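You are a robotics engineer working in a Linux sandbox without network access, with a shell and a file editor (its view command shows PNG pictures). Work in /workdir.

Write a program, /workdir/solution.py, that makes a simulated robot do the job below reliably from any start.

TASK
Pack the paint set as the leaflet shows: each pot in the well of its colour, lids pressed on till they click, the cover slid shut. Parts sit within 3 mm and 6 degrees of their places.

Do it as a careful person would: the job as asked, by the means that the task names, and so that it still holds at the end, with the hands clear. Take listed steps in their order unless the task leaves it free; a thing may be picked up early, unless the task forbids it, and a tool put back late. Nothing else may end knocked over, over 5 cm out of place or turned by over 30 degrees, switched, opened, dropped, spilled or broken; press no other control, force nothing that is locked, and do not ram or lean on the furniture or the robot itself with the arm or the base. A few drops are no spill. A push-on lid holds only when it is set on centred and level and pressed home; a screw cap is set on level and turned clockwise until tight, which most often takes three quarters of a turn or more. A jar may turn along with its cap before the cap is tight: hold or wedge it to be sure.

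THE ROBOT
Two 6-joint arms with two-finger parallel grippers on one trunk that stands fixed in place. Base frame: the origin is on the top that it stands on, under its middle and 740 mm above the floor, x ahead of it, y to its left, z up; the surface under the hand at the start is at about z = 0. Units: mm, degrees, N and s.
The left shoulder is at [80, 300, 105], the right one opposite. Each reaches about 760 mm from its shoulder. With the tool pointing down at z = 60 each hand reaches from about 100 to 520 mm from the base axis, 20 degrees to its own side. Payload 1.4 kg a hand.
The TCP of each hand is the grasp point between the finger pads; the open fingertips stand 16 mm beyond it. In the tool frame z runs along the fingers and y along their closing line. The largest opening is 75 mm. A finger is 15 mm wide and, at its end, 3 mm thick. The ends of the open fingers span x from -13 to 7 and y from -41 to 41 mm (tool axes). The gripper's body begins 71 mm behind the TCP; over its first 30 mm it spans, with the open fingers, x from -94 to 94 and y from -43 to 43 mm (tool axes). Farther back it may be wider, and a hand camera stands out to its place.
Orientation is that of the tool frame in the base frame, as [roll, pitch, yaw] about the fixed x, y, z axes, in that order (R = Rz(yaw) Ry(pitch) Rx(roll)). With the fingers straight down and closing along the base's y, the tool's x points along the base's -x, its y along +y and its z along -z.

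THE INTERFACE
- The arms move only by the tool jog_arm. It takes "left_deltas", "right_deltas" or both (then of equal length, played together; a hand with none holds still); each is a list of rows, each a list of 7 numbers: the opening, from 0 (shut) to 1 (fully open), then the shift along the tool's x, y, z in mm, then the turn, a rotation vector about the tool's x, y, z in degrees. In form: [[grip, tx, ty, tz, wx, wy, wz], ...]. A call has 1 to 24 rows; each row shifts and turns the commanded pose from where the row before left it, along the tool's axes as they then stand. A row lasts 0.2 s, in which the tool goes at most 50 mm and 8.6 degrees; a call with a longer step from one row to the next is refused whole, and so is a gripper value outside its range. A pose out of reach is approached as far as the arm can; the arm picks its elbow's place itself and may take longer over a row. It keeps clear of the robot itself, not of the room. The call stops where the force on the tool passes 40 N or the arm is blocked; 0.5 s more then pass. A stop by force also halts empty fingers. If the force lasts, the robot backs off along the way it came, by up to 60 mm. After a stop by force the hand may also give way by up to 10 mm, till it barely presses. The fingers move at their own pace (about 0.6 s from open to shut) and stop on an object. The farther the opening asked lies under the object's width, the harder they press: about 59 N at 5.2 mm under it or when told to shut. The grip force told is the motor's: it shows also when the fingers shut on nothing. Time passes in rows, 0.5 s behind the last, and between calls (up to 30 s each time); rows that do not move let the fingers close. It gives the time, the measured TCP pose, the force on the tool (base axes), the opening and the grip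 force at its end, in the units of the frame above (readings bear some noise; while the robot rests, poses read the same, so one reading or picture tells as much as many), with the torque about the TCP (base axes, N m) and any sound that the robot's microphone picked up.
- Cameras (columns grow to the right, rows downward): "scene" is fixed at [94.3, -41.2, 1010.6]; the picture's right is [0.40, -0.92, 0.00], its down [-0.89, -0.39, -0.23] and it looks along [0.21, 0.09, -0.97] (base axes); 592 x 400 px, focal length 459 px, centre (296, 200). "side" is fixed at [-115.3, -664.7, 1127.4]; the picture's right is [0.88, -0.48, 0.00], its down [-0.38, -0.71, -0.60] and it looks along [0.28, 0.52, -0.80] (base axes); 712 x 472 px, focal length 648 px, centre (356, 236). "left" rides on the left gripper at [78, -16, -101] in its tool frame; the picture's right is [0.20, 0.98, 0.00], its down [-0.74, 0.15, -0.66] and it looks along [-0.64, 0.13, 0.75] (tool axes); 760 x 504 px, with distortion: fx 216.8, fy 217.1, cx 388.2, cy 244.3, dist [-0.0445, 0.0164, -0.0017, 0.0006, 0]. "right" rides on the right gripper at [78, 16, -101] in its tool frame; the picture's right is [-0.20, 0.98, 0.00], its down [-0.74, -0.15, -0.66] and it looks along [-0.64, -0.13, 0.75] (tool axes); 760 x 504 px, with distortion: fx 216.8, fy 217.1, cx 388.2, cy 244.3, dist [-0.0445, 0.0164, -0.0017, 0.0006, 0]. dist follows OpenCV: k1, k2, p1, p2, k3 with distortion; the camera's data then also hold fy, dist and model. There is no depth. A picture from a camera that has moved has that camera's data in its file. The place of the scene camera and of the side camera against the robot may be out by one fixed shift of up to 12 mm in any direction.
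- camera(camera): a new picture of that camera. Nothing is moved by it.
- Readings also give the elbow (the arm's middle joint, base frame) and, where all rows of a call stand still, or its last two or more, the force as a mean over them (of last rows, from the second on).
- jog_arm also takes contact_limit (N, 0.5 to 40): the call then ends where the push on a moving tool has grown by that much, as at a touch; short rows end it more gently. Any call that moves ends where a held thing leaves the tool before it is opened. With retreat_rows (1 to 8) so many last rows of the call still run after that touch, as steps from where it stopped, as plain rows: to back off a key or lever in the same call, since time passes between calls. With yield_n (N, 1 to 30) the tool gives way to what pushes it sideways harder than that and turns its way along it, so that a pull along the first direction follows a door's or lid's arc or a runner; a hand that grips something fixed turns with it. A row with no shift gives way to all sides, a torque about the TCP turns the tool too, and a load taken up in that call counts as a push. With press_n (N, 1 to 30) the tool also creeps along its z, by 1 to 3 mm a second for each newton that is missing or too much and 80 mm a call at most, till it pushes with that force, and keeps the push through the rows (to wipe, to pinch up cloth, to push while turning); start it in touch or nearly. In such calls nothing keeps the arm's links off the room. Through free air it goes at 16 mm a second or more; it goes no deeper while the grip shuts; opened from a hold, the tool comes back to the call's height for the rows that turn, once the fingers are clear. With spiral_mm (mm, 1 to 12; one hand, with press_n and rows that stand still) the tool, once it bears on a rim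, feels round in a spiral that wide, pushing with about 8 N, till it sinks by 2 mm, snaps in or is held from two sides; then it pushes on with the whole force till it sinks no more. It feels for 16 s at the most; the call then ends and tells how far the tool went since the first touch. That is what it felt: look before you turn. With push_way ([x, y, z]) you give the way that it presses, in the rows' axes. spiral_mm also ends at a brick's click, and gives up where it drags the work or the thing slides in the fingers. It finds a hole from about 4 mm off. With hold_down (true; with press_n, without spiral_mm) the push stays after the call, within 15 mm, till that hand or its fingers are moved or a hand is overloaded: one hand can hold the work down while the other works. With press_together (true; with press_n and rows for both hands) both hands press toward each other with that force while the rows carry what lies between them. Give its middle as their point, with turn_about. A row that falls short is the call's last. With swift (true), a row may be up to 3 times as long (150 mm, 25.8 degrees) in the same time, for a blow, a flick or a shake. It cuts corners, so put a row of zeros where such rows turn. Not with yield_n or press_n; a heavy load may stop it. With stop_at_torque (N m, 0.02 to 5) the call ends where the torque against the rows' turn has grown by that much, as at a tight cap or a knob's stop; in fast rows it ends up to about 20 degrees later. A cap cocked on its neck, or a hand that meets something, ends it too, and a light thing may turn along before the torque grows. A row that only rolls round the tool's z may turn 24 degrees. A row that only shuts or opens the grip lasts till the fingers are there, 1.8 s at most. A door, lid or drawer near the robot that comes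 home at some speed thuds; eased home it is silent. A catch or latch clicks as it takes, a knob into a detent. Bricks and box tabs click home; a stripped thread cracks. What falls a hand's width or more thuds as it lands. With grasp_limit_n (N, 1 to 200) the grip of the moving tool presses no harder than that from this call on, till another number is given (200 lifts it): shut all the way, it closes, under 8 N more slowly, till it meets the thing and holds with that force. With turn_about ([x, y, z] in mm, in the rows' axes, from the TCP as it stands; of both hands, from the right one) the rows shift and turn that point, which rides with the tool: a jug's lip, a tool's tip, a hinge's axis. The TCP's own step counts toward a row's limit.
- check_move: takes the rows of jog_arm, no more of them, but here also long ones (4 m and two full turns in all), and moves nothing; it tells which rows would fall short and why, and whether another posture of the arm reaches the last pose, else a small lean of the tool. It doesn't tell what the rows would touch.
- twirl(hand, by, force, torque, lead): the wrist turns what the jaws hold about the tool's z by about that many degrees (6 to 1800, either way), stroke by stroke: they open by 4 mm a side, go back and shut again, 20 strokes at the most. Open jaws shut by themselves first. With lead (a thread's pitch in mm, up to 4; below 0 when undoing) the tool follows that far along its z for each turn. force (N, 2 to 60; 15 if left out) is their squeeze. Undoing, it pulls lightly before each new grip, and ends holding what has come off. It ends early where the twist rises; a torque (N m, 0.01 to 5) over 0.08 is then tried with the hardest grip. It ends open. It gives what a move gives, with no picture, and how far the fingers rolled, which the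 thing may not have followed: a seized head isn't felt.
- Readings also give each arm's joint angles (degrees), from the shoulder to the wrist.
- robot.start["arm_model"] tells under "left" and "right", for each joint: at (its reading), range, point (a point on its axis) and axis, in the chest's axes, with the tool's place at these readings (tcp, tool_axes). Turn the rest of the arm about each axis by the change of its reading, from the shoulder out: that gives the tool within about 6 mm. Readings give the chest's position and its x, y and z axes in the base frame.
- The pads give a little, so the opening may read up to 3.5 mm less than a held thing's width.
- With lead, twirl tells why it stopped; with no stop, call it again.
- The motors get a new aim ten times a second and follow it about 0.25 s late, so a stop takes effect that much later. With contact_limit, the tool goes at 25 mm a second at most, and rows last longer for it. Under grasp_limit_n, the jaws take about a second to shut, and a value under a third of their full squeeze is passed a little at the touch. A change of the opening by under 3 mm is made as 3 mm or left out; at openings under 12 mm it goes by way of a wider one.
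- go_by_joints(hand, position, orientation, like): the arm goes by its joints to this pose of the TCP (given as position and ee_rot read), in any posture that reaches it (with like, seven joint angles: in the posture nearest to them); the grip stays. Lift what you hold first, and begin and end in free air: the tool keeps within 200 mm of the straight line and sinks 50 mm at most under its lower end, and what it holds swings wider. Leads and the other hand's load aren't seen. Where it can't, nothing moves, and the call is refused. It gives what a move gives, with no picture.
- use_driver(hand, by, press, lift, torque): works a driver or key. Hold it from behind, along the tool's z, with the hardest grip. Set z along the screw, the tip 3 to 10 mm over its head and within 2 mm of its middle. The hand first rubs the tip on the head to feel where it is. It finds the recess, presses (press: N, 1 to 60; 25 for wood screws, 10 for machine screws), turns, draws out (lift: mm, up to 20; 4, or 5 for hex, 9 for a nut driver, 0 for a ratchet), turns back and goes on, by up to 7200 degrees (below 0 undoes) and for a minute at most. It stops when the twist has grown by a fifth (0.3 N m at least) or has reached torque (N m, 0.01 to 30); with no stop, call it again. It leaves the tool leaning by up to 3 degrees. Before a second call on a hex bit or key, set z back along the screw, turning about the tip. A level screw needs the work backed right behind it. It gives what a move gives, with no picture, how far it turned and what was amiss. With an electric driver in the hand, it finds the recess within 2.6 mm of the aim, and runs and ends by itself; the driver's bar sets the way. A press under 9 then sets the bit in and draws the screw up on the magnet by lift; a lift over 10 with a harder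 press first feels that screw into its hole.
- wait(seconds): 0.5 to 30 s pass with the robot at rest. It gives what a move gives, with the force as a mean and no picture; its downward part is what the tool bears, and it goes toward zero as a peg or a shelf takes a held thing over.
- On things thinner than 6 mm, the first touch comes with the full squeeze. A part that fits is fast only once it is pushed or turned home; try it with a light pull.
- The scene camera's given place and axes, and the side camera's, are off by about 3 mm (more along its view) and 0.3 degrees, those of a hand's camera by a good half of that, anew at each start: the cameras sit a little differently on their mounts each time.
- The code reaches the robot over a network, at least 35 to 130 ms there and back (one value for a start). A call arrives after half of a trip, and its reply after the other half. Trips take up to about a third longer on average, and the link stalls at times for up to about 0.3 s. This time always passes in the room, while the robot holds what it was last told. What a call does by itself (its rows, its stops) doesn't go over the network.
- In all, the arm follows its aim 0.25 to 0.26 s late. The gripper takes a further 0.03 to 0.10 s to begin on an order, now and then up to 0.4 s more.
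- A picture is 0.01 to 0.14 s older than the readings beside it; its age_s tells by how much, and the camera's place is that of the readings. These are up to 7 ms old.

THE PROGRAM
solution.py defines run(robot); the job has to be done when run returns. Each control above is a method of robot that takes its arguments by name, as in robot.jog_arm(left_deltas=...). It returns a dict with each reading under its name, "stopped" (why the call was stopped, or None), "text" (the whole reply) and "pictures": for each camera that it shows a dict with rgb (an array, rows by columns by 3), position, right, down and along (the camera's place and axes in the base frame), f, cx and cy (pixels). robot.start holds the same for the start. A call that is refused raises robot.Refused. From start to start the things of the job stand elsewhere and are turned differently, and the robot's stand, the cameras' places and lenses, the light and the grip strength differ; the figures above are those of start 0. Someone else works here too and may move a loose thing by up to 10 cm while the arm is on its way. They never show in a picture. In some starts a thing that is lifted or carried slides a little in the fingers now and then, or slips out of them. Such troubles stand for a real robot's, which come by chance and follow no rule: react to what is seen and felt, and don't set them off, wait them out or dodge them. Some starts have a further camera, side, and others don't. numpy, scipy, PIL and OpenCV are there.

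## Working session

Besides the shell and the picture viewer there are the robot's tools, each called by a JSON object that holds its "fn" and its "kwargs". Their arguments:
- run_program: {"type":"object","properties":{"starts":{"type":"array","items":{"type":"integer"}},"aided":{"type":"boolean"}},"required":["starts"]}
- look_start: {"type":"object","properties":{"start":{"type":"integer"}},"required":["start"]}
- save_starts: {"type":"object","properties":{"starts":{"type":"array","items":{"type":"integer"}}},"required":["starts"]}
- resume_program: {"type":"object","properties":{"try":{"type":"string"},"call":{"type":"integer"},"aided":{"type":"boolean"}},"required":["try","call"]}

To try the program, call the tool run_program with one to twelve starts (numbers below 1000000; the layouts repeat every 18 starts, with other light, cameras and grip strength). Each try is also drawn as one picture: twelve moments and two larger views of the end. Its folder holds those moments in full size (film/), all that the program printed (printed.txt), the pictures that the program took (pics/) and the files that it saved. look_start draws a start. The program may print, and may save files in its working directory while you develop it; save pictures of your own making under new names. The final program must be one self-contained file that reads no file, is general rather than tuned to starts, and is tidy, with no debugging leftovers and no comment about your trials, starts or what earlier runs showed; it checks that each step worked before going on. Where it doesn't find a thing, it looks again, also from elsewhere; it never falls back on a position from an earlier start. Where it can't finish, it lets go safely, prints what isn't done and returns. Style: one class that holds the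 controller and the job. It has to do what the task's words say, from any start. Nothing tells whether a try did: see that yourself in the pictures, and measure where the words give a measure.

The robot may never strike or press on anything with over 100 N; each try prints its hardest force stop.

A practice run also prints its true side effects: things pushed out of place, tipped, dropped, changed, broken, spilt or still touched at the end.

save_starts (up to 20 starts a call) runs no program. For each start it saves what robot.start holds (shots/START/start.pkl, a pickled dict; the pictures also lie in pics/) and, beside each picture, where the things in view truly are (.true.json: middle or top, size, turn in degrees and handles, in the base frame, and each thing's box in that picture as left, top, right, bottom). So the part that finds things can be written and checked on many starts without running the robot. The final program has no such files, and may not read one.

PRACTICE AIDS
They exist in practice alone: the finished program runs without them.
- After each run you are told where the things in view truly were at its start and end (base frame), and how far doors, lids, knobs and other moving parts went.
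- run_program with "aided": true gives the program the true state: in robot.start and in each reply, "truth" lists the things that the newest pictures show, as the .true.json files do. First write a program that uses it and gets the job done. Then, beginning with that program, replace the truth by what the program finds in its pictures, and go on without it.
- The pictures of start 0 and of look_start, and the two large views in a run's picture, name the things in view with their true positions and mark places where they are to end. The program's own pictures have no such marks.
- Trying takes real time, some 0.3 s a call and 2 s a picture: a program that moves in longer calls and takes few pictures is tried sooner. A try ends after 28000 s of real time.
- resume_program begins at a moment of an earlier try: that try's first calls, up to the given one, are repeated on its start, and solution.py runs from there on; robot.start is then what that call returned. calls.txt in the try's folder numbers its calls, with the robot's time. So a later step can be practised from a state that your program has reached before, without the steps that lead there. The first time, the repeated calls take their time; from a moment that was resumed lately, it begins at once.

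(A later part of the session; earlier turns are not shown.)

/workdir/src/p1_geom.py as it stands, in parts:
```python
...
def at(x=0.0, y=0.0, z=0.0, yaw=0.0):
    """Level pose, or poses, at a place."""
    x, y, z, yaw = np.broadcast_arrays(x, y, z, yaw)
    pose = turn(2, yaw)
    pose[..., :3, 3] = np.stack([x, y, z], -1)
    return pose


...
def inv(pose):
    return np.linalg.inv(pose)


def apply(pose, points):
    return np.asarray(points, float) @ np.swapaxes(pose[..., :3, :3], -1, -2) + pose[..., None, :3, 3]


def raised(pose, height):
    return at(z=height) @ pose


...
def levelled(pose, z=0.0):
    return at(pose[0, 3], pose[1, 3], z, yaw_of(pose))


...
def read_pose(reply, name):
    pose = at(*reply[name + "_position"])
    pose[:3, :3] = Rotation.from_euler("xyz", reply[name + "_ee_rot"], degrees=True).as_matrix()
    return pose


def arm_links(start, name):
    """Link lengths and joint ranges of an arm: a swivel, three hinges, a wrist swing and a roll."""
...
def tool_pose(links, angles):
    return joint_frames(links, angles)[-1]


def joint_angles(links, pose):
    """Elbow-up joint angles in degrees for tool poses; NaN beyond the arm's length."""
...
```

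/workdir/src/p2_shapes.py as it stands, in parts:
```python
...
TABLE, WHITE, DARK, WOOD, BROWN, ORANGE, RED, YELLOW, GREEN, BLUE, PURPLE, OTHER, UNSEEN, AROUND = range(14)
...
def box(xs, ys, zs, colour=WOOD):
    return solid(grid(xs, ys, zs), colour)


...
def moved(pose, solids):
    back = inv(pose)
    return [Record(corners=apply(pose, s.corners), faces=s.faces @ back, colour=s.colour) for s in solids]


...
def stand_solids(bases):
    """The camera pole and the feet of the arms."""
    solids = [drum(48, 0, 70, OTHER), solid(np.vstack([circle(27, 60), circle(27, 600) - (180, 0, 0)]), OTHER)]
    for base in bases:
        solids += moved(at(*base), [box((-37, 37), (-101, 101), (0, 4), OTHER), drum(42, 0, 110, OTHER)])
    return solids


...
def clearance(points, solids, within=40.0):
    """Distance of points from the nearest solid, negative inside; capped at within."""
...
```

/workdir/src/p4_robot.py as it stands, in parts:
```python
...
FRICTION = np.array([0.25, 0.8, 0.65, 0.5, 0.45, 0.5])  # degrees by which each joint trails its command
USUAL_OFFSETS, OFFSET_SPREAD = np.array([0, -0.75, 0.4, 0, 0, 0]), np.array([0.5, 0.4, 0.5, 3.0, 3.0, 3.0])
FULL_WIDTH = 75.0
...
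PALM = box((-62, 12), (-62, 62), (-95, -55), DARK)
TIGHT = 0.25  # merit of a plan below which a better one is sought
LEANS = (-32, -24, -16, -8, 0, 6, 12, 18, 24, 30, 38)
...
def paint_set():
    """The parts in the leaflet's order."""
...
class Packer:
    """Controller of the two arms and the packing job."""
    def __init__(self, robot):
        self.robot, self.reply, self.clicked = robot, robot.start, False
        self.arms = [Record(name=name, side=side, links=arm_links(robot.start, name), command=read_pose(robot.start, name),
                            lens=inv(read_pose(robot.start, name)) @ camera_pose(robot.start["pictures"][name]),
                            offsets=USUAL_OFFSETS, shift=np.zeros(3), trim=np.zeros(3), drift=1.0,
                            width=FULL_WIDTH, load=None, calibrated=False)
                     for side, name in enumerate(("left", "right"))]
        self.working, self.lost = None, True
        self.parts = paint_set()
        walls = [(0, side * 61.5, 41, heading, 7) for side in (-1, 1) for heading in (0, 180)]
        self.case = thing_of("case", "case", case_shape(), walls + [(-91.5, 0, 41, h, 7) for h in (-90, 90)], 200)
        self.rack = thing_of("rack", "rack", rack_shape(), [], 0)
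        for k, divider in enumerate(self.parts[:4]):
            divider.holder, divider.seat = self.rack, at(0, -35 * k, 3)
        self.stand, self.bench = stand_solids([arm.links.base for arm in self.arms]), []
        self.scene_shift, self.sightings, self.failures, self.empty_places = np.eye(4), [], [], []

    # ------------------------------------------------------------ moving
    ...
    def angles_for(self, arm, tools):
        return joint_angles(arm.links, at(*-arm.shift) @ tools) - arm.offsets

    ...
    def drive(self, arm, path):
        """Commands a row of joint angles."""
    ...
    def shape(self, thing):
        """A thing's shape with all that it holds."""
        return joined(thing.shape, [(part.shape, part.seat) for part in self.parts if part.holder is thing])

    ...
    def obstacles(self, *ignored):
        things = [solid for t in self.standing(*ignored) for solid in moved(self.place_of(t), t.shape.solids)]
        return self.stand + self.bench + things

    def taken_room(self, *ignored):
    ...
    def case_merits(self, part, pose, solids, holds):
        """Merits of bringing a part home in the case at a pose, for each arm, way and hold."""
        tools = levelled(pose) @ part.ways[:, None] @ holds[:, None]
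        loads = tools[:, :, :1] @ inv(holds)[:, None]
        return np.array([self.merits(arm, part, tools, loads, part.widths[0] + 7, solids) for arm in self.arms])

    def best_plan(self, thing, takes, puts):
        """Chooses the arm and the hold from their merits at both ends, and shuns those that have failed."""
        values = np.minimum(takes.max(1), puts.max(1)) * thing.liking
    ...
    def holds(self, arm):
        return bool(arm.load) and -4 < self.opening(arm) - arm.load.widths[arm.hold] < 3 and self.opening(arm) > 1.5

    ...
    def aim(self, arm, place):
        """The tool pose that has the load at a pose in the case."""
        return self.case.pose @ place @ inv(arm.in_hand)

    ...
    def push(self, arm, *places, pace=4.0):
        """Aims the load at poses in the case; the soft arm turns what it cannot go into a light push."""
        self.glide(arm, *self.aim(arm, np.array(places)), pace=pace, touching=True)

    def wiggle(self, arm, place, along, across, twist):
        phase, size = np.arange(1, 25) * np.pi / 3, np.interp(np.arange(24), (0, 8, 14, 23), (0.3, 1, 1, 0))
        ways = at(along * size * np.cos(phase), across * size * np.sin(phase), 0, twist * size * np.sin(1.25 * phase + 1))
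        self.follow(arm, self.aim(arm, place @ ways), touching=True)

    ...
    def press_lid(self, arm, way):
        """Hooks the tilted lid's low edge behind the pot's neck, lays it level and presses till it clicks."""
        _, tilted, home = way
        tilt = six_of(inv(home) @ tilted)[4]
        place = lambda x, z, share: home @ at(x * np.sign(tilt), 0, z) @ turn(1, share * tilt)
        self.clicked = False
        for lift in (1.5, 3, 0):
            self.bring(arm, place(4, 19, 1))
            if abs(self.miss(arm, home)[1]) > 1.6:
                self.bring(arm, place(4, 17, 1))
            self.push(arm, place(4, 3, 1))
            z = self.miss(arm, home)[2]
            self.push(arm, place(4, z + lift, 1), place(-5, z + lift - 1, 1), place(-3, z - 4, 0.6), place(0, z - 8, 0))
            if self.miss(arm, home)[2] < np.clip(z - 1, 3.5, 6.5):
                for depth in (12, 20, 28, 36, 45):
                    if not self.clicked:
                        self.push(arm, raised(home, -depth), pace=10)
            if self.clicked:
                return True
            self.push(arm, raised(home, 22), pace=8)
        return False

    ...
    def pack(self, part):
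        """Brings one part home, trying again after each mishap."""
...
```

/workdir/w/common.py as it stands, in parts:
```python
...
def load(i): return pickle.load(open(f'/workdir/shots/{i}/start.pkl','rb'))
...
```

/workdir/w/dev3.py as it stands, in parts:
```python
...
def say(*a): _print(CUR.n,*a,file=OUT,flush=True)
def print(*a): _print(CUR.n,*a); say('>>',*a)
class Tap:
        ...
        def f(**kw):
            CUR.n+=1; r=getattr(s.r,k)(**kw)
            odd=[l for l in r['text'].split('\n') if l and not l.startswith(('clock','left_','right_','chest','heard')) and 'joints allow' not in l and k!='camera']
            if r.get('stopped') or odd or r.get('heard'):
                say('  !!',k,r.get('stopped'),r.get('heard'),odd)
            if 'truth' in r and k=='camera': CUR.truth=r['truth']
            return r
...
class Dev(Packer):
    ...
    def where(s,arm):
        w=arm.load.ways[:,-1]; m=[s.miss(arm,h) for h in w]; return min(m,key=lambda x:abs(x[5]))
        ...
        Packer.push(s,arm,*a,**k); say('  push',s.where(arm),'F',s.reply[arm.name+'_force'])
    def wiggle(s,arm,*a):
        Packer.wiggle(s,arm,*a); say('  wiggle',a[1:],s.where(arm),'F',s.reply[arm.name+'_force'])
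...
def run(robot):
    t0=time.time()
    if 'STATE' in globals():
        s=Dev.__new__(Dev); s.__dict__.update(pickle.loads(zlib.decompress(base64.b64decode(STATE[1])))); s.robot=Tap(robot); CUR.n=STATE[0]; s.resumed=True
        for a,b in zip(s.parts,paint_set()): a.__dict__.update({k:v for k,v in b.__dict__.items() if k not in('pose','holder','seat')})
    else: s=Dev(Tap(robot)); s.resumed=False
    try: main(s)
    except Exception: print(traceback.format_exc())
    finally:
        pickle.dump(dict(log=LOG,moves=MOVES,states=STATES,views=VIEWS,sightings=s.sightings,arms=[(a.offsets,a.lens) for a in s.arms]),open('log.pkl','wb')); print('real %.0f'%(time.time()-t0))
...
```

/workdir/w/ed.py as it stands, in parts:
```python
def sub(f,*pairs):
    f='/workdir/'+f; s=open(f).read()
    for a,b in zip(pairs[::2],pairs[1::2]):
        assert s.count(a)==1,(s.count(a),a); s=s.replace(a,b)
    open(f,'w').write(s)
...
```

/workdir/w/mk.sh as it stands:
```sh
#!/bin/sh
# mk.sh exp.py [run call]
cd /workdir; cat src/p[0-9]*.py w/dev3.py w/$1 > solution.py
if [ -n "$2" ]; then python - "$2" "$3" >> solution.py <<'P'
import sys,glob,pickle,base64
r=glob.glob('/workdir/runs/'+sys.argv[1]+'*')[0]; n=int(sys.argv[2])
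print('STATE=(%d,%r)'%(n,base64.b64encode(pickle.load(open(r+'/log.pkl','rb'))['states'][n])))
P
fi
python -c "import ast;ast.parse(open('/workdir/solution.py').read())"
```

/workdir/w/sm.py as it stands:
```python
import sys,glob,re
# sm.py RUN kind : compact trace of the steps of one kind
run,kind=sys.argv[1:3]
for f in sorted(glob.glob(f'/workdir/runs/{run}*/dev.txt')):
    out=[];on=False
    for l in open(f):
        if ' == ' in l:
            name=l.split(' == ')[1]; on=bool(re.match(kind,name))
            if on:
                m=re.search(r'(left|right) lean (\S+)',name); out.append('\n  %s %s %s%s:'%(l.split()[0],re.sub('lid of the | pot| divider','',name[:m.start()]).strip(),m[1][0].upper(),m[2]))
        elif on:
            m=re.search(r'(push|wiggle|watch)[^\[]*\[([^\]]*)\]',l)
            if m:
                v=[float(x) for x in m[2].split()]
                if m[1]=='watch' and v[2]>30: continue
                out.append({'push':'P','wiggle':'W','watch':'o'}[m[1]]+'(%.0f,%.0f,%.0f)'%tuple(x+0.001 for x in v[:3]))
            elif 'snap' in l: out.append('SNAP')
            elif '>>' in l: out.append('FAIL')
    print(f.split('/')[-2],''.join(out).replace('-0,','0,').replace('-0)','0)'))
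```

View /workdir/w/m.png

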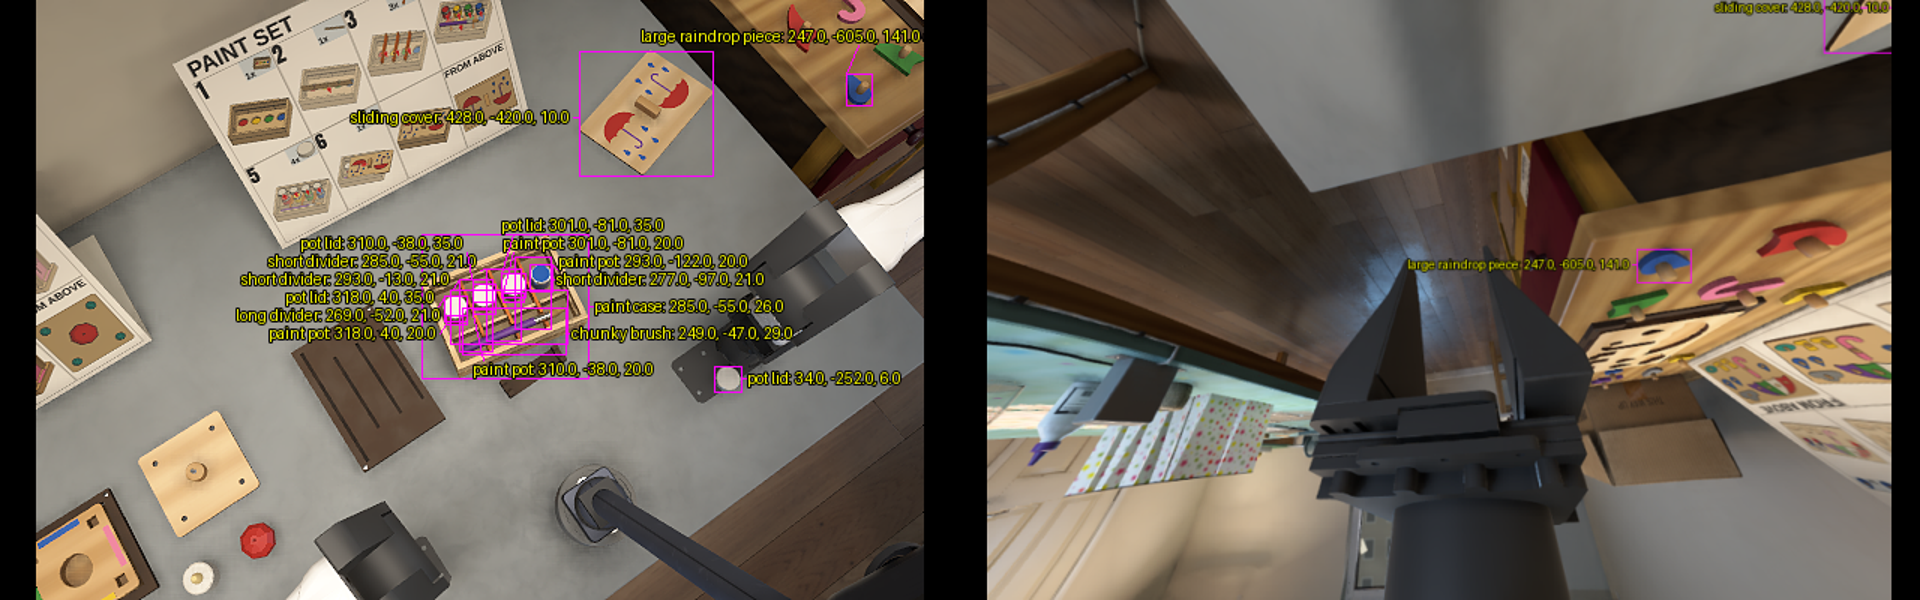

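```bash
cd /workdir; python w/sm.py 034 'lid' | cut -c1-420; cat w/ed.py; cat w/dryall.sh; cat w/dry.py | head -70
```

```text
034_start102 
  231 red L24:o(4,-1,20)P(3,1,6)P(-1,1,2)P(0,0,1)P(1,1,0)SNAPP(1,0,-1)
  251 yellow L12:o(6,2,19)o(3,-2,15)P(4,0,7)P(-2,1,1)P(-1,1,0)SNAPP(-1,1,-1)
  272 green L24:o(5,1,21)P(4,0,5)P(0,2,1)P(1,1,0)P(1,1,-1)SNAPP(1,0,-2)
  292 blue L18:o(-4,-1,19)P(-3,1,5)P(2,0,1)P(2,0,1)P(2,0,0)SNAPP(2,0,-1)
034_start103 
  309 red L12:o(-2,1,16)P(-4,0,6)P(1,0,1)P(1,-1,0)P(1,-1,-1)SNAPP(0,-1,-2)
  329 yellow R24:o(-3,-1,15)P(-4,0,6)P(2,-1,4)P(2,0,-1)P(2,0,-1)P(2,0,-2)P(2,0,-3)SNAPP(2,0,-4)
  356 green R18:o(-2,-3,14)o(-5,-1,15)P(-3,-1,4)P(2,-1,0)P(1,0,-1)P(1,0,-1)P(1,0,-1)SNAPP(1,0,-3)
  379 blue R30:o(2,2,21)o(4,0,17)P(4,0,7)P(-1,0,2)P(1,-1,1)P(1,0,0)P(0,0,0)SNAPP(0,0,-2)
034_start104 
  221 red R18:o(-4,3,14)o(-5,0,20)P(-4,2,7)P(1,0,2)P(1,-1,1)SNAPP(1,0,0)
  242 yellow R6:o(5,-2,16)o(4,0,19)P(4,-1,6)P(-1,1,2)P(-1,1,0)SNAPP(-1,1,-1)
  264 green R-24:o(3,1,20)P(3,-2,7)P(-2,-1,1)P(-3,0,0)SNAPP(-3,0,-1)
  283 blue R12:o(4,-1,17)P(3,1,6)P(-2,1,3)P(0,1,1)SNAPP(-1,1,0)
034_start107 
  313 red R12:o(-3,2,20)o(-5,1,15)P(-4,0,5)P(2,0,1)P(1,0,0)P(2,0,0)SNAPP(1,0,-2)
  335 yellow R12:o(6,-2,19)o(3,2,16)P(3,0,5)P(-1,-1,2)P(0,-1,0)SNAPP(0,-1,-1)
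  356 green R18:o(6,1,18)P(4,0,7)P(-1,0,2)P(0,0,0)SNAPP(0,-1,-1)
  375 blue R0:o(-3,-1,19)P(-3,-1,5)P(2,0,1)P(1,-1,-1)SNAPP(1,0,-2)
034_start90 
  223 red L18:o(4,-1,18)P(4,1,8)P(-1,0,2)P(-1,0,0)SNAPP(0,0,-1)
  242 yellow R30:
  264 yellow R38:o(3,-1,20)P(4,0,6)P(0,-2,2)P(1,0,0)P(1,0,-1)P(2,-1,-1)P(5,-2,-2)P(13,-6,-3)P(2,0,22)o(-8,7,21)o(4,1,13)P(5,-1,8)P(-1,0,2)P(1,2,0)P(1,2,-1)P(2,2,-2)P(3,2,-2)P(6,2,-2)P(2,0,22)o(-5,-2,27)o(2,1,14)P(2,3,10)P(3,-2,7)P(2,-2,22)FAIL
  311 yellow L12:o(6,0,19)P(4,0,7)P(-1,1,1)P(0,0,0)P(-1,2,-1)SNAPP(1,0,-2)
  336 green L6:o(-3,1,17)P(-2,1,6)P(2,0,1)P(1,1,0)P(1,1,0)SNAPP(1,0,-2)
  356 blue L12:o(-4,-1,18)P(-4,-1,5)P(2,3,6)P(0,0,24)o(-4,1,19)P(-4,-1,5)P(4,1,6)P(0,1,23)o(-5,0,19)P(-4,0,5)P(1,0,1)P(2,0,1)P(2,0,0)SNAPP(2,0,-1)
034_start91 
  216 red R24:o(-3,2,17)o(-4,1,18)P(-3,0,5)P(2,0,2)P(2,0,1)P(2,0,1)SNAPP(1,0,-1)
  238 yellow R18:o(6,0,21)P(4,2,8)P(-1,1,2)P(0,1,1)P(0,0,0)SNAPP(1,0,-1)
  258 green R-8:o(5,-1,17)P(2,-2,7)P(-2,1,2)P(-2,1,1)P(-3,1,0)P(-3,1,-1)SNAPP(-3,1,-2)
  279 blue R18:o(5,0,19)P(4,1,7)P(-2,0,2)P(0,0,0)P(0,0,0)SNAPP(0,0,-1)
034_start92 
  310 red R30:o(4,0,20)P(4,1,6)P(-1,1,3)P(0,0,1)P(0,1,1)SNAPP(0,1,-1)
  332 yellow R12:o(-3,0,17)P(-3,0,4)P(1,0,0)P(1,0,-1)P(1,1,-2)SNAPP(1,0,-3)
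  352 green R6:o(-4,-1,19)P(-5,-1,6)P(0,1,0)P(0,1,-1)P(0,1,-1)SNAPP(0,1,-3)
  372 blue L12:o(-3,-1,18)P(-4,0,5)P(1,0,0)P(1,0,-1)P(1,-1,-2)SNAPP(0,-1,-3)
034_start93 
  267 red L24:o(4,1,19)P(3,0,7)P(-1,1,3)P(0,-1,2)P(-1,1,1)SNAPP(0,-1,0)
  287 yellow L30:o(4,1,19)P(4,0,9)P(-1,0,3)P(0,0,1)P(0,-1,1)SNAPP(9,2,-1)
  307 green L30:o(4,1,21)P(3,1,6)P(-1,0,2)P(0,-1,1)P(0,0,1)P(1,-1,0)SNAPP(9,2,-1)
  328 blue R38:o(2,-1,20)P(3,1,9)P(-1,0,2)P(1,0,1)P(1,0,1)SNAPP(0,0,-1)
def sub(f,*pairs):
    f='/workdir/'+f; s=open(f).read()
    for a,b in zip(pairs[::2],pairs[1::2]):
        assert s.count(a)==1,(s.count(a),a); s=s.replace(a,b)
    open(f,'w').write(s)
def between(f,a,b,new):
    f='/workdir/'+f; s=open(f).read(); i=s.index(a); j=s.index(b,i) if b else len(s)
    open(f,'w').write(s[:i]+new+s[j:])
export OMP_NUM_THREADS=1; timeout 560 python dry.py $1 0 1 2 3 4 5 6 7 8 > d1.txt 2>&1 &
timeout 560 python dry.py $1 9 10 11 12 13 14 15 16 17 > d2.txt 2>&1; wait; cat d1.txt d2.txt | grep -v "is packed" | uniq
from lib import *
exec(compile(open('/workdir/src/p4_robot.py').read(),'p4','exec'))
class R:
    Refused=KeyError
class Dry(Packer):
    calls=0
    def jog(s,arm,steps,**o):
        s.calls+=1; s.reply=dict(s.reply); c=arm.command
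        s.reply[arm.name+'_position']=c[:3,3]; s.reply[arm.name+'_ee_rot']=Rotation.from_matrix(c[:3,:3]).as_euler('xyz',degrees=True); s.reply[arm.name+'_grip_width']=arm.width or s.w; s.clicked=s.clicked or c[2,3]<32
    def settle(s,arm): pass
    def look(s,arm): s.calls+=1
    def seek(s,*a): return True
    def watch_load(s,*a): pass
    def calibrate_camera(s,arm): pass
    def calibrate(s,arm):
        n=s.calls; s.sightings+=[Record(arm=arm)]*3; Packer.calibrate(s,arm); s.out.append('CAL%s%d'%(arm.name[0],s.calls-n))
    def calibrate_joints(s,arm): pass
    def align_overview(s): s.park(s.working)
    def in_grooves(s,*a): return True
    def watch_cover(s,*a): s.calls+=1; return True
    def shape(s,t): return t.shape
    def is_home(s,*a): s.calls+=1; return True
    def miss(s,*a): return np.zeros(6)
    def follow(s,arm,poses,touching=False):
        Packer.follow(s,arm,poses,True); a=s.angles_for(arm,np.asarray(poses))
        if body_gap(arm.links,a).min()<5 or room(arm.links,a).min()<2: s.out.append('[gap %d room %d]'%(body_gap(arm.links,a).min(),room(arm.links,a).min()))
    def survey(s):
        for arm in s.arms: s.park(arm)
        s.working=None
        if s.rack.pose is not None: return
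        T={}
        for t in truth(s.i): T.setdefault(t['name'],[]).append(levelled(tpose(t)))
        s.case.pose=T['paint case'][0]; P=s.parts; s.rack.pose=T['long divider'][0]
        V=[view_of(p,camera_pose(p)) for k,p in sorted(s.robot.start['pictures'].items()) if k in('scene','side')]
        from scipy.optimize import linear_sum_assignment
        g=grid(np.arange(-18,19,3),np.arange(-18,19,3),[25])
        M=np.array([[sum((colours_at(w,apply(q,g))[0]==p.shape.colour).sum() for w in V) for q in T['paint pot']] for p in P[4:8]])
        for i,j in zip(*linear_sum_assignment(-M)): P[4+i].pose=T['paint pot'][j]
        P[8].pose=T['chunky brush'][0]; P[13].pose=T['sliding cover'][0]
        for p,q in zip(P[9:13],T['pot lid']): p.pose=q
        for t in s.standing():
            if not t.holder and t is not s.rack: t.pose=at(*s.rng.normal(0,s.noise,2))@t.pose
        for v in V: v.hiding=[]
        V[0].hiding=[x for a in s.arms for x in arm_solids(joint_frames(a.links,joint_angles(a.links,read_pose(s.robot.start,a.name))))]; s.furnish(V[0])
    def carry_out(s,plan):
        thing=plan.thing
        if plan.value>0 and plan.arm.calibrated:
            s.w=thing.widths[plan.hold]
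            s.out.append('%s:%s%d%s/%.2f'%(thing.kind[:3],plan.arm.name[0].upper(),LEANS[plan.hold%len(LEANS)],'abcdef'[plan.hold//len(LEANS)].strip('a'),plan.value)+('' if plan.goal is None else '->(%d,%d,%d)'%(*plan.goal[:2,3],yaw_of(plan.goal))))
        Packer.carry_out(s,plan)
if __name__=='__main__':
  for i in (map(int,sys.argv[2:]) if sys.argv[2:] else range(18)):
    r=R(); r.start=load(i); s=Dry(r); s.i=i; s.out=[]; s.noise=float(sys.argv[1]); s.rng=np.random.default_rng(i+int(time.time())); t0=time.time(); s.work(); print(i,' '.join(s.out),'| calls',s.calls,'%.0fs'%(time.time()-t0),flush=True)
```

```bash
cd /workdir/w; cat lib.py | head -30; cat > kp.py <<'P'
from lib import *
exec(compile(open('/workdir/src/p4_robot.py').read(),'p4','exec'))
import builtins
st=load(0); LK={n:arm_links(st,n) for n in('left','right')}
def jac(links,q):
    P=tool_pose(links,q); Q=tool_pose(links,q+np.eye(6)*0.01)
    v=(Q[:,:3,3]-P[:3,3])/np.radians(.01)/1000
    w=Rotation.from_matrix(Q[:,:3,:3]@P[:3,:3].T).as_rotvec()/np.radians(.01)
    return np.hstack([v,w]).T
X=[];Y=[]
for run in sorted(glob.glob('/workdir/runs/034*')+glob.glob('/workdir/runs/032*')):
    M=pickle.load(open(run+'/log.pkl','rb'))['moves']
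    for m in M:
        h=m['h']; r=m['r']; 
        if r['stopped']: continue
        q=joint_angles(LK[h],read_pose(r,h)); c=joint_angles(LK[h],m['cmd'])
        W=np.array([*r[h+'_force'],*r[h+'_wrist_torque']])
        X.append(c-q); Y.append(jac(LK[h],q).T@W)
X=np.array(X);Y=np.array(Y); ok=np.isfinite(X).all(1)&(np.abs(X).max(1)<15); X=X[ok];Y=Y[ok]
print(len(X))
for j in range(6):
    A=np.column_stack([np.radians(X[:,j]),np.ones(len(X))]); f=least_squares(lambda p:A@p-Y[:,j],[-50,0],loss='soft_l1',f_scale=.05)
    print(j,f.x.round(2),'res',np.median(np.abs(f.fun)).round(3),'range',np.percentile(X[:,j],[0.2,99.8]).round(1))
P
python kp.py
```

```text
import glob
for _f in sorted(glob.glob('/workdir/src/p[0-3]*.py')): exec(compile(open(_f).read(),_f,'exec'))
from common import load,truth,save,pic,montage,crop,scatter,pickle
import time,sys
np.set_printoptions(suppress=True,linewidth=200,precision=2)
PAL=np.array([(128,128,128),(255,255,255),(0,0,0),(220,180,130),(90,55,30),(255,120,0),(230,0,0),(255,240,0),(0,200,0),(0,60,255),(170,0,220),(0,220,220),(60,0,60)],np.uint8)
def overlay(view,items,s=2,box=None,flip=True,rgb=None,gamma=1):
    im=np.clip(view.rgb if rgb is None else rgb,0,255); im=(255*(im/255.)**gamma).astype(np.uint8); P=[]
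    for it in items:
        pts,_=visible_edges(view,it[0],it[1],it[2] if len(it)>2 else ()); P.append(project(view,apply(it[1],pts))[0])
    if box is None: box=(0,0,*view.size)
    elif np.isscalar(box):
        c=np.clip((np.vstack(P).min(0)+np.vstack(P).max(0))/2 if len(np.vstack(P)) else view.size/2,box/2,view.size-box/2).astype(int); box=(c[0]-box//2,c[1]-box//2,c[0]+box//2,c[1]+box//2)
    im=cv2.resize(im[box[1]:box[3],box[0]:box[2]],None,fx=s,fy=s,interpolation=cv2.INTER_CUBIC)
    for u,col in zip(P,[(255,0,255),(0,255,255),(0,255,0),(255,0,0)]*9):
        for a in u-box[:2]: cv2.circle(im,tuple((((a+.5)*s-.5)*16).round().astype(int)),14,col,-1,cv2.LINE_AA,4)
    return np.ascontiguousarray(im[::-1,::-1]) if flip else im
def tpose(t): return at(t['centre'][0],t['centre'][1],t['foot_top_z'][0],t['yaw'])
import os
if os.path.exists('/workdir/w/m.png'): os.remove('/workdir/w/m.png')
def labels_at(v,p): return colours_at(v,p)[0]
3798
0 [-2.85 -0.01] res 0.171 range [-13.4  10.4]
1 [-33.21  -0.07] res 0.45 range [-1.8  4.5]
2 [-74.78  -0.05] res 0.541 range [-2.1  3.3]
3 [5.02 0.01] res 0.397 range [-4.6  1.6]
4 [ 0.58 -0.  ] res 0.097 range [-2.4  1.2]
5 [-3.9  0. ] res 0.056 range [-1.2  1.3]
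```

```bash
cd /workdir/w; cat >> kp.py <<'P'
print('differences')
X=[];Y=[];D=[]
for run in sorted(glob.glob('/workdir/runs/034*')+glob.glob('/workdir/runs/032*')+glob.glob('/workdir/runs/028*')):
    M=pickle.load(open(run+'/log.pkl','rb'))['moves']
    for a,b in zip(M,M[1:]):
        h=a['h']
        if b['h']!=h or b['n']!=a['n']+1: continue
        pa,pb=read_pose(a['r'],h),read_pose(b['r'],h); dc=(b['cmd']-a['cmd'])[:3,3]; dp=(pb-pa)[:3,3]
        if dc[2]>-5 or dp[2]<-2.5 or pa[2,3]-a['cmd'][2,3]<8: continue
        e=[];t=[];F=[]
        for m,p in((a,pa),(b,pb)):
            q=joint_angles(LK[h],p); e.append(joint_angles(LK[h],m['cmd'])-q); W=np.array([*m['r'][h+'_force'],*m['r'][h+'_wrist_torque']]); t.append(jac(LK[h],q).T@W); F.append(W)
        X.append(e[1]-e[0]);Y.append(t[1]-t[0]); D.append((run[-12:],b['n'],q,pb[2,3]-b['cmd'][2,3],F[1],dp))
X=np.array(X);Y=np.array(Y);print(len(X))
for j in range(6):
    f=least_squares(lambda p:np.radians(X[:,j])*p[0]-Y[:,j],[-50],loss='soft_l1',f_scale=.05)
    print(j,f.x.round(1),'res',np.median(np.abs(f.fun)).round(3),'rms y',Y[:,j].std().round(3),'range',np.percentile(X[:,j],[1,99]).round(1))
for d in D:
    if '034' in d[0] or '4_start' in d[0]:
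        if d[3]>24: print(d[0],d[1],'pitch %.0f swing %.0f'%(d[2][1:4].sum(),d[2][4]),'q',d[2].round(),'depth %.0f'%d[3],'W',d[4],'dp',d[5].round(1))
P
python kp.py | tail -n +8
```

```text
differences
196
0 [-48.6] res 0.198 rms y 0.349 range [-0.3  0.5]
1 [-62.3] res 0.523 rms y 0.624 range [0.4 1.7]
2 [-64.8] res 0.683 rms y 0.962 range [-0.4  1.1]
3 [-4.7] res 0.324 rms y 0.581 range [-1.6  2.1]
4 [-5.9] res 0.084 rms y 0.147 range [-1.2  0.8]
5 [-7.4] res 0.056 rms y 0.105 range [-0.8  0.8]
034_start102 247 pitch -12 swing -22 q [-25. -88. 107. -31. -22. -54.] depth 25 W [-1.1   2.8  16.7   0.05  0.1   0.  ] dp [ 0.5  0.  -0.6]
034_start102 248 pitch -12 swing -23 q [-25. -88. 108. -32. -23. -54.] depth 32 W [-1.8   3.4  24.1   0.18  0.08  0.03] dp [-0.2 -0.3 -1.5]
034_start102 269 pitch -7 swing -10 q [-37. -77.  94. -23. -10. -44.] depth 24 W [ 1.4  -1.6  15.2   0.19  0.08  0.05] dp [ 0.3  0.8 -1.4]
034_start102 288 pitch -17 swing -19 q [-38. -79.  96. -35. -19. -42.] depth 26 W [-0.6   0.7  15.5   0.16  0.02 -0.01] dp [-0.2  0.1 -0.9]
034_start102 289 pitch -17 swing -19 q [-38. -79.  97. -36. -19. -42.] depth 33 W [-3.5   4.   18.6   0.17  0.   -0.03] dp [-0.5  0.5 -1.4]
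034_start102 308 pitch -14 swing -14 q [-45. -69.  83. -29. -14. -36.] depth 26 W [ 1.4  -0.2  13.8   0.09  0.12  0.01] dp [ 0.1  0.4 -0.7]
034_start102 309 pitch -15 swing -14 q [-45. -69.  84. -29. -14. -36.] depth 33 W [-2.4   2.4  15.6   0.1   0.08 -0.01] dp [-0.6 -0.1 -1.3]
034_start103 326 pitch -9 swing 5 q [-29. -57.  66. -17.   5.  33.] depth 31 W [ 2.7  -2.1  16.1   0.08 -0.02  0.04] dp [-1.   0.1 -1.1]
034_start103 350 pitch -22 swing -13 q [ 54. -50.  54. -26. -13. -32.] depth 26 W [ 2.2   4.5  10.7  -0.23  0.01  0.02] dp [ 0.1 -0.1 -0.3]
034_start103 351 pitch -23 swing -13 q [ 54. -51.  56. -28. -13. -32.] depth 34 W [-0.6   1.5  11.4  -0.26  0.05  0.03] dp [-0.2 -0.1 -0.4]
034_start103 352 pitch -23 swing -13 q [ 54. -51.  56. -28. -13. -32.] depth 41 W [-1.3   1.1  14.9  -0.24  0.11 -0.04] dp [ 0.   0.  -1.1]
034_start103 353 pitch -23 swing -13 q [ 54. -51.  57. -29. -13. -32.] depth 49 W [-5.6  -5.   15.8  -0.3   0.07 -0.14] dp [ 0.  -0.1 -1.2]
034_start103 374 pitch -13 swing -13 q [ 57. -49.  51. -15. -13. -51.] depth 25 W [ 2.9   3.6  12.   -0.19  0.03  0.01] dp [-0.3  0.1 -0.4]
034_start103 375 pitch -13 swing -13 q [ 57. -49.  52. -16. -13. -51.] depth 33 W [-1.4   0.8  12.9  -0.2  -0.03 -0.03] dp [-0.1 -0.3 -0.3]
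034_start103 376 pitch -13 swing -13 q [ 57. -50.  53. -17. -13. -51.] depth 39 W [-0.3   2.4  15.   -0.27  0.01 -0.07] dp [ 0.1 -0.4 -1.6]
034_start103 397 pitch -17 swing -26 q [ 66. -60.  70. -27. -26. -58.] depth 27 W [-2.2  -1.8  10.1  -0.18  0.14  0.06] dp [-0.1  0.4 -0.5]
034_start103 398 pitch -17 swing -26 q [ 66. -60.  71. -28. -26. -58.] depth 35 W [-3.5  -4.7  12.2  -0.2   0.09  0.01] dp [-0.2  0.  -0.5]
034_start103 399 pitch -18 swing -26 q [ 66. -60.  72. -29. -26. -58.] depth 41 W [-2.8  -1.2  16.3  -0.31  0.07 -0.06] dp [-0.2 -0.3 -1.6]
034_start104 239 pitch -6 swing 17 q [ 24. -89. 107. -24.  17.  71.] depth 26 W [-3.2  -2.3  18.2   0.13  0.15  0.11] dp [-0.8  0.7 -1.3]
034_start104 261 pitch 1 swing -4 q [ 11. -91. 110. -18.  -4. -96.] depth 25 W [ 0.1  -0.9  19.8  -0.14  0.02  0.  ] dp [-0.4 -0.2 -1.7]
034_start104 280 pitch 11 swing 25 q [-18. -81. 110. -18.  25. -65.] depth 24 W [-4.   -4.4  13.6  -0.15 -0.06 -0.01] dp [-0.1 -0.1 -1.1]
034_start104 299 pitch -1 swing -11 q [ -4. -92. 110. -19. -11. -80.] depth 24 W [-0.3   0.   18.5   0.    0.19 -0.03] dp [ 0.1  0.9 -1.4]
034_start107 331 pitch -10 swing 7 q [-13. -72.  88. -25.   7.  28.] depth 26 W [ 0.7   0.1  15.5   0.12  0.01  0.  ] dp [ 0.3  0.4 -0.7]
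034_start107 332 pitch -10 swing 6 q [-13. -73.  89. -26.   6.  28.] depth 33 W [-1.2   0.3  18.2   0.09  0.12  0.  ] dp [-0.8  0.  -1.3]
034_start107 353 pitch -9 swing 6 q [-17. -79.  97. -26.   6.  32.] depth 25 W [ 1.6  -0.9  17.    0.07  0.08  0.01] dp [-0.3 -0.4 -1. ]
034_start107 372 pitch -13 swing 11 q [-24. -92. 111. -32.  11.  38.] depth 25 W [-1.4   0.6  19.7   0.04  0.07  0.  ] dp [-0.2 -0.8 -1.1]
/034_start90 239 pitch -11 swing -15 q [-28. -83. 101. -29. -15. -58.] depth 24 W [-0.1   0.4  18.4   0.12  0.2   0.02] dp [-0.3 -0.6 -1.3]
/034_start90 280 pitch -32 swing 27 q [ 50. -61.  75. -47.  27.  38.] depth 30 W [ 1.5   0.1  12.2  -0.14  0.16 -0.01] dp [ 1.1 -0.4 -0.8]
/034_start90 281 pitch -33 swing 27 q [ 50. -61.  76. -48.  27.  38.] depth 37 W [ 0.7  -3.2  14.7  -0.19  0.25  0.01] dp [ 0.3  1.3 -0.7]
/034_start90 282 pitch -34 swing 27 q [ 50. -61.  77. -49.  27.  38.] depth 45 W [-0.1  -4.8  14.   -0.23  0.25 -0.07] dp [ 0.5  2.  -0.1]
/034_start90 283 pitch -37 swing 27 q [ 51. -61.  78. -54.  27.  38.] depth 53 W [-1.9  -5.9  14.2  -0.21  0.21  0.  ] dp [ 3.6  8.2 -0.8]
/034_start90 292 pitch -36 swing 29 q [ 50. -60.  76. -52.  29.  38.] depth 28 W [ 0.5  -2.5   9.7  -0.23  0.11 -0.03] dp [ 0.3 -0.4 -0.8]
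/034_start90 293 pitch -37 swing 30 q [ 50. -60.  77. -54.  30.  38.] depth 36 W [ 1.   -3.4  13.4  -0.22  0.16  0.01] dp [-0.1  1.  -0.8]
/034_start90 294 pitch -37 swing 31 q [ 50. -60.  78. -55.  31.  38.] depth 44 W [ 0.   -6.8  15.   -0.2   0.17  0.01] dp [-0.1  0.8  0.1]
/034_start90 295 pitch -38 swing 31 q [ 49. -60.  79. -56.  31.  37.] depth 52 W [-3.8  -8.8  16.5  -0.21  0.21 -0.03] dp [-0.2  1.8 -0.4]
/034_start90 332 pitch -9 swing -10 q [-34. -76.  91. -24. -10. -53.] depth 25 W [ 1.4  -0.8  14.7   0.12  0.15  0.01] dp [ 1.2  1.1 -0.3]
/034_start90 333 pitch -9 swing -10 q [-34. -76.  92. -25. -10. -52.] depth 32 W [ 2.   -1.   17.8   0.05  0.25 -0.04] dp [-1.3 -1.7 -1.4]
/034_start90 352 pitch -6 swing -4 q [-42. -66.  79. -19.  -4. -45.] depth 26 W [ 0.4  -3.1  13.8   0.01  0.21  0.  ] dp [-0.3 -0.3 -0.5]
/034_start90 353 pitch -6 swing -4 q [-41. -67.  79. -19.  -4. -45.] depth 33 W [ 1.7  -2.3  17.6   0.05  0.24  0.03] dp [-0.5  0.5 -1.6]
/034_start90 382 pitch -14 swing -11 q [-43. -66.  78. -26. -11. -43.] depth 26 W [ 2.1  -1.7  16.    0.11  0.2   0.01] dp [ 0.3  0.1 -0.6]
/034_start90 383 pitch -14 swing -11 q [-43. -66.  79. -26. -11. -43.] depth 32 W [ 1.1  -0.6  16.5   0.07  0.21 -0.01] dp [-0.4  0.  -1.3]
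/034_start91 234 pitch -8 swing 22 q [ 31. -59.  69. -18.  22.  75.] depth 28 W [ 0.9  -1.2  13.6   0.02  0.03  0.04] dp [ 0.1  0.  -0.8]
/034_start91 235 pitch -8 swing 22 q [ 31. -60.  70. -19.  22.  74.] depth 35 W [ 2.3   0.3  16.5  -0.11  0.24  0.  ] dp [-0.2 -0.8 -1.2]
/034_start91 254 pitch -5 swing 17 q [ 27. -60.  70. -14.  17.  79.] depth 27 W [ 3.    0.7  11.7  -0.08  0.17 -0.01] dp [ 0.3  0.9 -0.6]
/034_start91 255 pitch -5 swing 17 q [ 27. -60.  70. -15.  17.  79.] depth 34 W [ 3.6   0.5  16.2  -0.02  0.28  0.  ] dp [ 0.   0.4 -1.3]
/034_start91 274 pitch -0 swing 10 q [ 13. -61.  75. -14.  10. -86.] depth 27 W [-0.6  -1.5  11.4  -0.15  0.05 -0.06] dp [-0.5  0.4 -1.2]
/034_start91 275 pitch -1 swing 10 q [ 13. -61.  75. -15.  10. -86.] depth 35 W [-1.8  -3.1  13.6  -0.19  0.05 -0.04] dp [-0.1  0.2 -0.4]
/034_start91 276 pitch -1 swing 11 q [ 13. -61.  76. -15.  11. -86.] depth 42 W [ 0.3  -3.8  18.   -0.23  0.17  0.02] dp [-0.2  0.3 -1. ]
/034_start91 295 pitch -5 swing 16 q [ 15. -63.  74. -16.  16.  76.] depth 27 W [ 3.2  -0.6  13.3  -0.05  0.18 -0.01] dp [ 0.4  0.  -0.6]
/034_start91 296 pitch -6 swing 16 q [ 15. -64.  76. -17.  16.  76.] depth 34 W [ 1.8   0.9  16.8  -0.01  0.24  0.03] dp [-0.4  0.5 -1.3]
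/034_start92 328 pitch -20 swing -22 q [ 39. -73.  90. -37. -22. -47.] depth 30 W [-1.8   0.8  13.7  -0.13  0.18  0.02] dp [-0.2  0.6 -0.2]
/034_start92 329 pitch -20 swing -23 q [ 39. -73.  90. -38. -23. -47.] depth 36 W [-4.8  -1.   16.5  -0.08  0.18  0.05] dp [-0.4  0.1 -1.5]
/034_start92 348 pitch -9 swing -9 q [ 38. -69.  82. -22.  -9. -49.] depth 27 W [ 1.8   1.9  14.3  -0.15 -0.01 -0.01] dp [ 0.3  0.6 -0.8]
/034_start92 349 pitch -9 swing -9 q [ 38. -69.  83. -23.  -9. -49.] depth 34 W [-0.3  -0.2  17.9  -0.22  0.06 -0.04] dp [-0.4 -1.  -1. ]
/034_start92 368 pitch -5 swing -4 q [ 41. -71.  85. -20.  -4. -53.] depth 27 W [ 1.3   1.4  14.   -0.2  -0.03 -0.05] dp [ 0.3  0.  -0.6]
/034_start92 369 pitch -6 swing -4 q [ 41. -71.  87. -21.  -4. -53.] depth 34 W [ 0.2   1.5  18.3  -0.31  0.06 -0.03] dp [-0.5 -0.3 -1.4]
/034_start92 394 pitch -9 swing 7 q [-58. -61.  72. -20.   7.  42.] depth 31 W [ 1.   -1.1  15.6   0.07 -0.03  0.05] dp [-0.7  0.4 -1.3]
/034_start93 283 pitch -20 swing -9 q [-33. -80.  99. -38.  -9. -19.] depth 26 W [-0.8   1.2  18.    0.09  0.01  0.03] dp [ 1.   1.1 -0.4]
/034_start93 284 pitch -20 swing -9 q [-33. -81. 100. -40.  -9. -19.] depth 32 W [-2.5   2.9  21.4  -0.06  0.02  0.  ] dp [-0.9 -0.9 -1.4]
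/034_start93 303 pitch -26 swing -10 q [-35. -76.  96. -46. -10. -16.] depth 26 W [-1.3   3.2  15.9   0.1  -0.04 -0.02] dp [-0.3 -0.9 -0.8]
/034_start93 304 pitch -29 swing -11 q [-35. -76.  97. -50. -11. -16.] depth 32 W [-4.5   3.3  15.2   0.06  0.07  0.03] dp [ 6.9 -5.2 -2. ]
/034_start93 323 pitch -28 swing -10 q [-38. -66.  81. -43. -10. -14.] depth 27 W [-1.1   1.2  14.5   0.08  0.13  0.02] dp [ 1.   0.9 -0.4]
/034_start93 324 pitch -29 swing -10 q [-38. -66.  83. -45. -10. -14.] depth 34 W [-1.5   2.8  15.9   0.15  0.12  0.01] dp [-0.7 -1.2 -0.6]
/034_start93 325 pitch -31 swing -11 q [-38. -67.  84. -49. -11. -14.] depth 40 W [-3.9   3.8  15.    0.15  0.13 -0.01] dp [ 6.3 -5.1 -1.8]
/034_start93 350 pitch -6 swing 39 q [ 26. -53.  62. -15.  39.  74.] depth 28 W [ 0.3  -2.5  10.   -0.13  0.1  -0.05] dp [ 0.2 -0.2 -0.5]
/034_start93 351 pitch -6 swing 40 q [ 25. -53.  63. -16.  40.  74.] depth 34 W [ 2.6  -2.4  13.1  -0.06  0.03  0.03] dp [-0.1 -0.6 -1.7]
```

```bash
cd /workdir/w; cat > e1.py <<'P'
from ed import *
sub('src/p4_robot.py',
'''USUAL_OFFSETS, OFFSET_SPREAD''' + ' = ', '''STIFFNESS = np.array([80, 80, 80, 10, 10, 10])  # N m with which each joint resists a radian
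USUAL_OFFSETS, OFFSET_SPREAD = ''',
'''    def wiggle(self, arm, place''','''    def press(self, arm, place, newtons):
        """Presses the load straight down at a pose in the case, leading each joint by the torque that it has to give."""
        angles = self.angles_for(arm, at(*arm.trim) @ self.aim(arm, place))
        heights = (tool_pose(arm.links, angles + np.eye(7, 6, -1) * 0.01) @ arm.in_hand)[:, 2, 3] / 1000
        lead = np.degrees(newtons * (heights[0] - heights[1:]) / np.radians(0.01) / STIFFNESS)
        lead += np.clip(lead, -FRICTION, FRICTION)
        self.drive(arm, [angles + 0.85 * lead, angles + lead])

    def wiggle(self, arm, place''',
'''                for depth in (12, 20, 28, 36, 45):
                    if not self.clicked:
                        self.push(arm, raised(home, -depth), pace=10)
''','''                for newtons in (5, 10, 15, 20, 25, 30):
                    if not self.clicked:
                        self.press(arm, home, newtons)
''',
'''        self.stand, self.bench = stand_solids([arm.links.base for arm in self.arms]), []
''','''        self.stand, self.bench = stand_solids([arm.links.base for arm in self.arms]), []
        self.feet = [moved(at(*arm.links.base), [FOOT])[0] for arm in self.arms]
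''',
'''        return self.stand + self.bench + things
''','''        return self.stand + self.feet + self.bench + things
''',
'''TIGHT = 0.25''','''FOOT = box((-37, 37), (-101, 101), (0, 58), OTHER)  # the room that an arm's foot claims; one can see through most of it
TIGHT = 0.25''',
'''        tools = levelled(pose) @ part.ways[:, None] @ holds[:, None]
        loads = tools[:, :, :1] @ inv(holds)[:, None]
        return np.array([self.merits(arm, part, tools, loads, part.widths[0] + 7, solids) for arm in self.arms])
''','''        tools = levelled(pose) @ part.ways[:, None] @ holds[:, None]
        loads = tools[:, :, :1] @ inv(holds)[:, None]
        merits = np.array([self.merits(arm, part, tools, loads, part.widths[0] + 7, solids) for arm in self.arms])
        free = clearance(apply(levelled(pose) @ part.ways, part.shape.edges[::6, :3]), self.feet, 20).min((1, 2))
        return np.minimum(merits, np.clip((free[:, None] - 6) / 14, 0, 1))
''')
sub('w/dev3.py','''    def wiggle(s,arm,*a):''','''    def press(s,arm,*a):
        Packer.press(s,arm,*a); say('  push',s.where(arm),a[1],'N F',s.reply[arm.name+'_force'])
    def wiggle(s,arm,*a):''',
'''        for a,b in zip(s.parts,paint_set())''','''        s.feet=[moved(at(*arm.links.base), [FOOT])[0] for arm in s.arms]
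        for a,b in zip(s.parts,paint_set())''')
P
python e1.py; cat > x_lean.py <<'P'
def main(s):
    for p in s.parts:
        if p.kind=='lid': p.liking=p.liking*np.tile(np.where(np.array(LEANS)>=30,1,np.where(np.array(LEANS)<=-24,0.9,0.2)),3)
    _p=s.press
    def press(arm,*a):
        _p(arm,*a); s.reply=s.robot.wait(seconds=0.6); say('     mean F',s.reply[arm.name+'_force'],s.reply[arm.name+'_wrist_torque'],'q',s.angles(arm).round(1),'c-q',joint_angles(arm.links,arm.command)-joint_angles(arm.links,read_pose(s.reply,arm.name)))
    s.press=press
    for p in s.parts[:13]: s.pack(p)
P
grep "# mark" ../runs/034_start93/dev.txt ../runs/034_start90/dev.txt | grep lid; sh mk.sh x_lean.py 034_start93 267
```

```text
../runs/034_start93/dev.txt:267 # mark lid of the red pot
../runs/034_start93/dev.txt:287 # mark lid of the yellow pot
../runs/034_start93/dev.txt:307 # mark lid of the green pot
../runs/034_start93/dev.txt:328 # mark lid of the blue pot
../runs/034_start90/dev.txt:223 # mark lid of the red pot
../runs/034_start90/dev.txt:242 # mark lid of the yellow pot
../runs/034_start90/dev.txt:336 # mark lid of the green pot
../runs/034_start90/dev.txt:356 # mark lid of the blue pot
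```

{"fn": "resume_program", "kwargs": {"try": "034_start93", "call": 267}}

```text
start 93: the program ran to its end; ended at 451 s after 0 calls; force stops 0; side effects: none; picture: runs/035_start93/film.png
truly, at the start (base frame, mm): paint case middle [353.0, 33.0, 26.0], turned -12.0 degrees; long divider middle [300.0, 312.0, 14.0], turned 0.0 degrees; short divider middle [300.0, 277.0, 14.0], turned 0.0 degrees; short divider middle [300.0, 242.0, 14.0], turned 0.0 degrees; short divider middle [300.0, 207.0, 14.0], turned 0.0 degrees; paint pot middle [205.0, -143.0, 16.0], turned -36.0 degrees; paint pot middle [550.0, -218.0, 16.0], turned 151.0 degrees; paint pot middle [202.0, -70.0, 16.0], turned 116.0 degrees; paint pot middle [93.0, -64.0, 16.0], turned -150.0 degrees; chunky brush middle [147.0, 190.0, 6.0], turned -109.0 degrees; sliding cover middle [271.0, -346.0, 10.0], turned -3.0 degrees; pot lid middle [244.0, -198.0, 6.0], turned 82.0 degrees; pot lid middle [397.0, -121.0, 6.0], turned 144.0 degrees; pot lid middle [327.0, -139.0, 6.0], turned -156.0 degrees; pot lid middle [420.0, -197.0, 6.0], turned 144.0 degrees; umbrella piece middle [363.0, -506.0, 141.0], turned -70.0 degrees
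truly, at the end (base frame, mm): paint case middle [363.0, 26.0, 26.0], turned -59.0 degrees; long divider middle [349.0, 17.0, 21.0], turned -59.0 degrees; short divider middle [341.0, 63.0, 21.0], turned 31.0 degrees; short divider middle [363.0, 26.0, 21.0], turned 31.0 degrees; short divider middle [385.0, -11.0, 21.0], turned 31.0 degrees; paint pot middle [348.0, 92.0, 20.0], turned -19.0 degrees; paint pot middle [369.0, 55.0, 20.0], turned -118.0 degrees; paint pot middle [392.0, 18.0, 20.0], turned 132.0 degrees; paint pot middle [413.0, -20.0, 20.0], turned -119.0 degrees; chunky brush middle [331.0, 8.0, 29.0], turned -59.0 degrees; sliding cover middle [271.0, -346.0, 10.0], turned -3.0 degrees; pot lid middle [244.0, -198.0, 6.0], turned 82.0 degrees; pot lid middle [397.0, -121.0, 6.0], turned 144.0 degrees; pot lid middle [327.0, -139.0, 6.0], turned -156.0 degrees; pot lid middle [420.0, -197.0, 6.0], turned 144.0 degrees; umbrella piece middle [254.0, -591.0, 141.0], turned -81.0 degrees
267 Traceback (most recent call last):
  File "solution.py", line 1618, in run
    try: main(s)
         ~~~~^^^
  File "solution.py", line 1630, in main
    for p in s.parts[:13]: s.pack(p)
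                           ~~~~~~^^^
  File "solution.py", line 1608, in pack
    s.mark(part.name); return Packer.pack(s,part)
    ~~~~~~^^^^^^^^^^^
  File "solution.py", line 1572, in mark
    STATES[CUR.n]=zlib.compress(pickle.dumps(d)); say('# mark',tag)
                                ~~~~~~~~~~~~^^^
AttributeError: Can't get local object 'main.<locals>.press'

267 real 0
```

```bash
cd /workdir/w; cat > x_lean.py <<'P'
_p=Dev.press
def press(s,arm,*a):
    _p(s,arm,*a); s.reply=s.robot.wait(seconds=0.6); say('     mean F',s.reply[arm.name+'_force'],s.reply[arm.name+'_wrist_torque'],'q',s.angles(arm).round(1),'c-q',joint_angles(arm.links,arm.command)-joint_angles(arm.links,read_pose(s.reply,arm.name)))
Dev.press=press
def main(s):
    for p in s.parts:
        if p.kind=='lid': p.liking=p.liking*np.tile(np.where(np.array(LEANS)>=30,1,np.where(np.array(LEANS)<=-24,0.9,0.2)),3)
    for p in s.parts[:13]: s.pack(p)
P
sh mk.sh x_lean.py 034_start93 267
```

```text
(no output)
```

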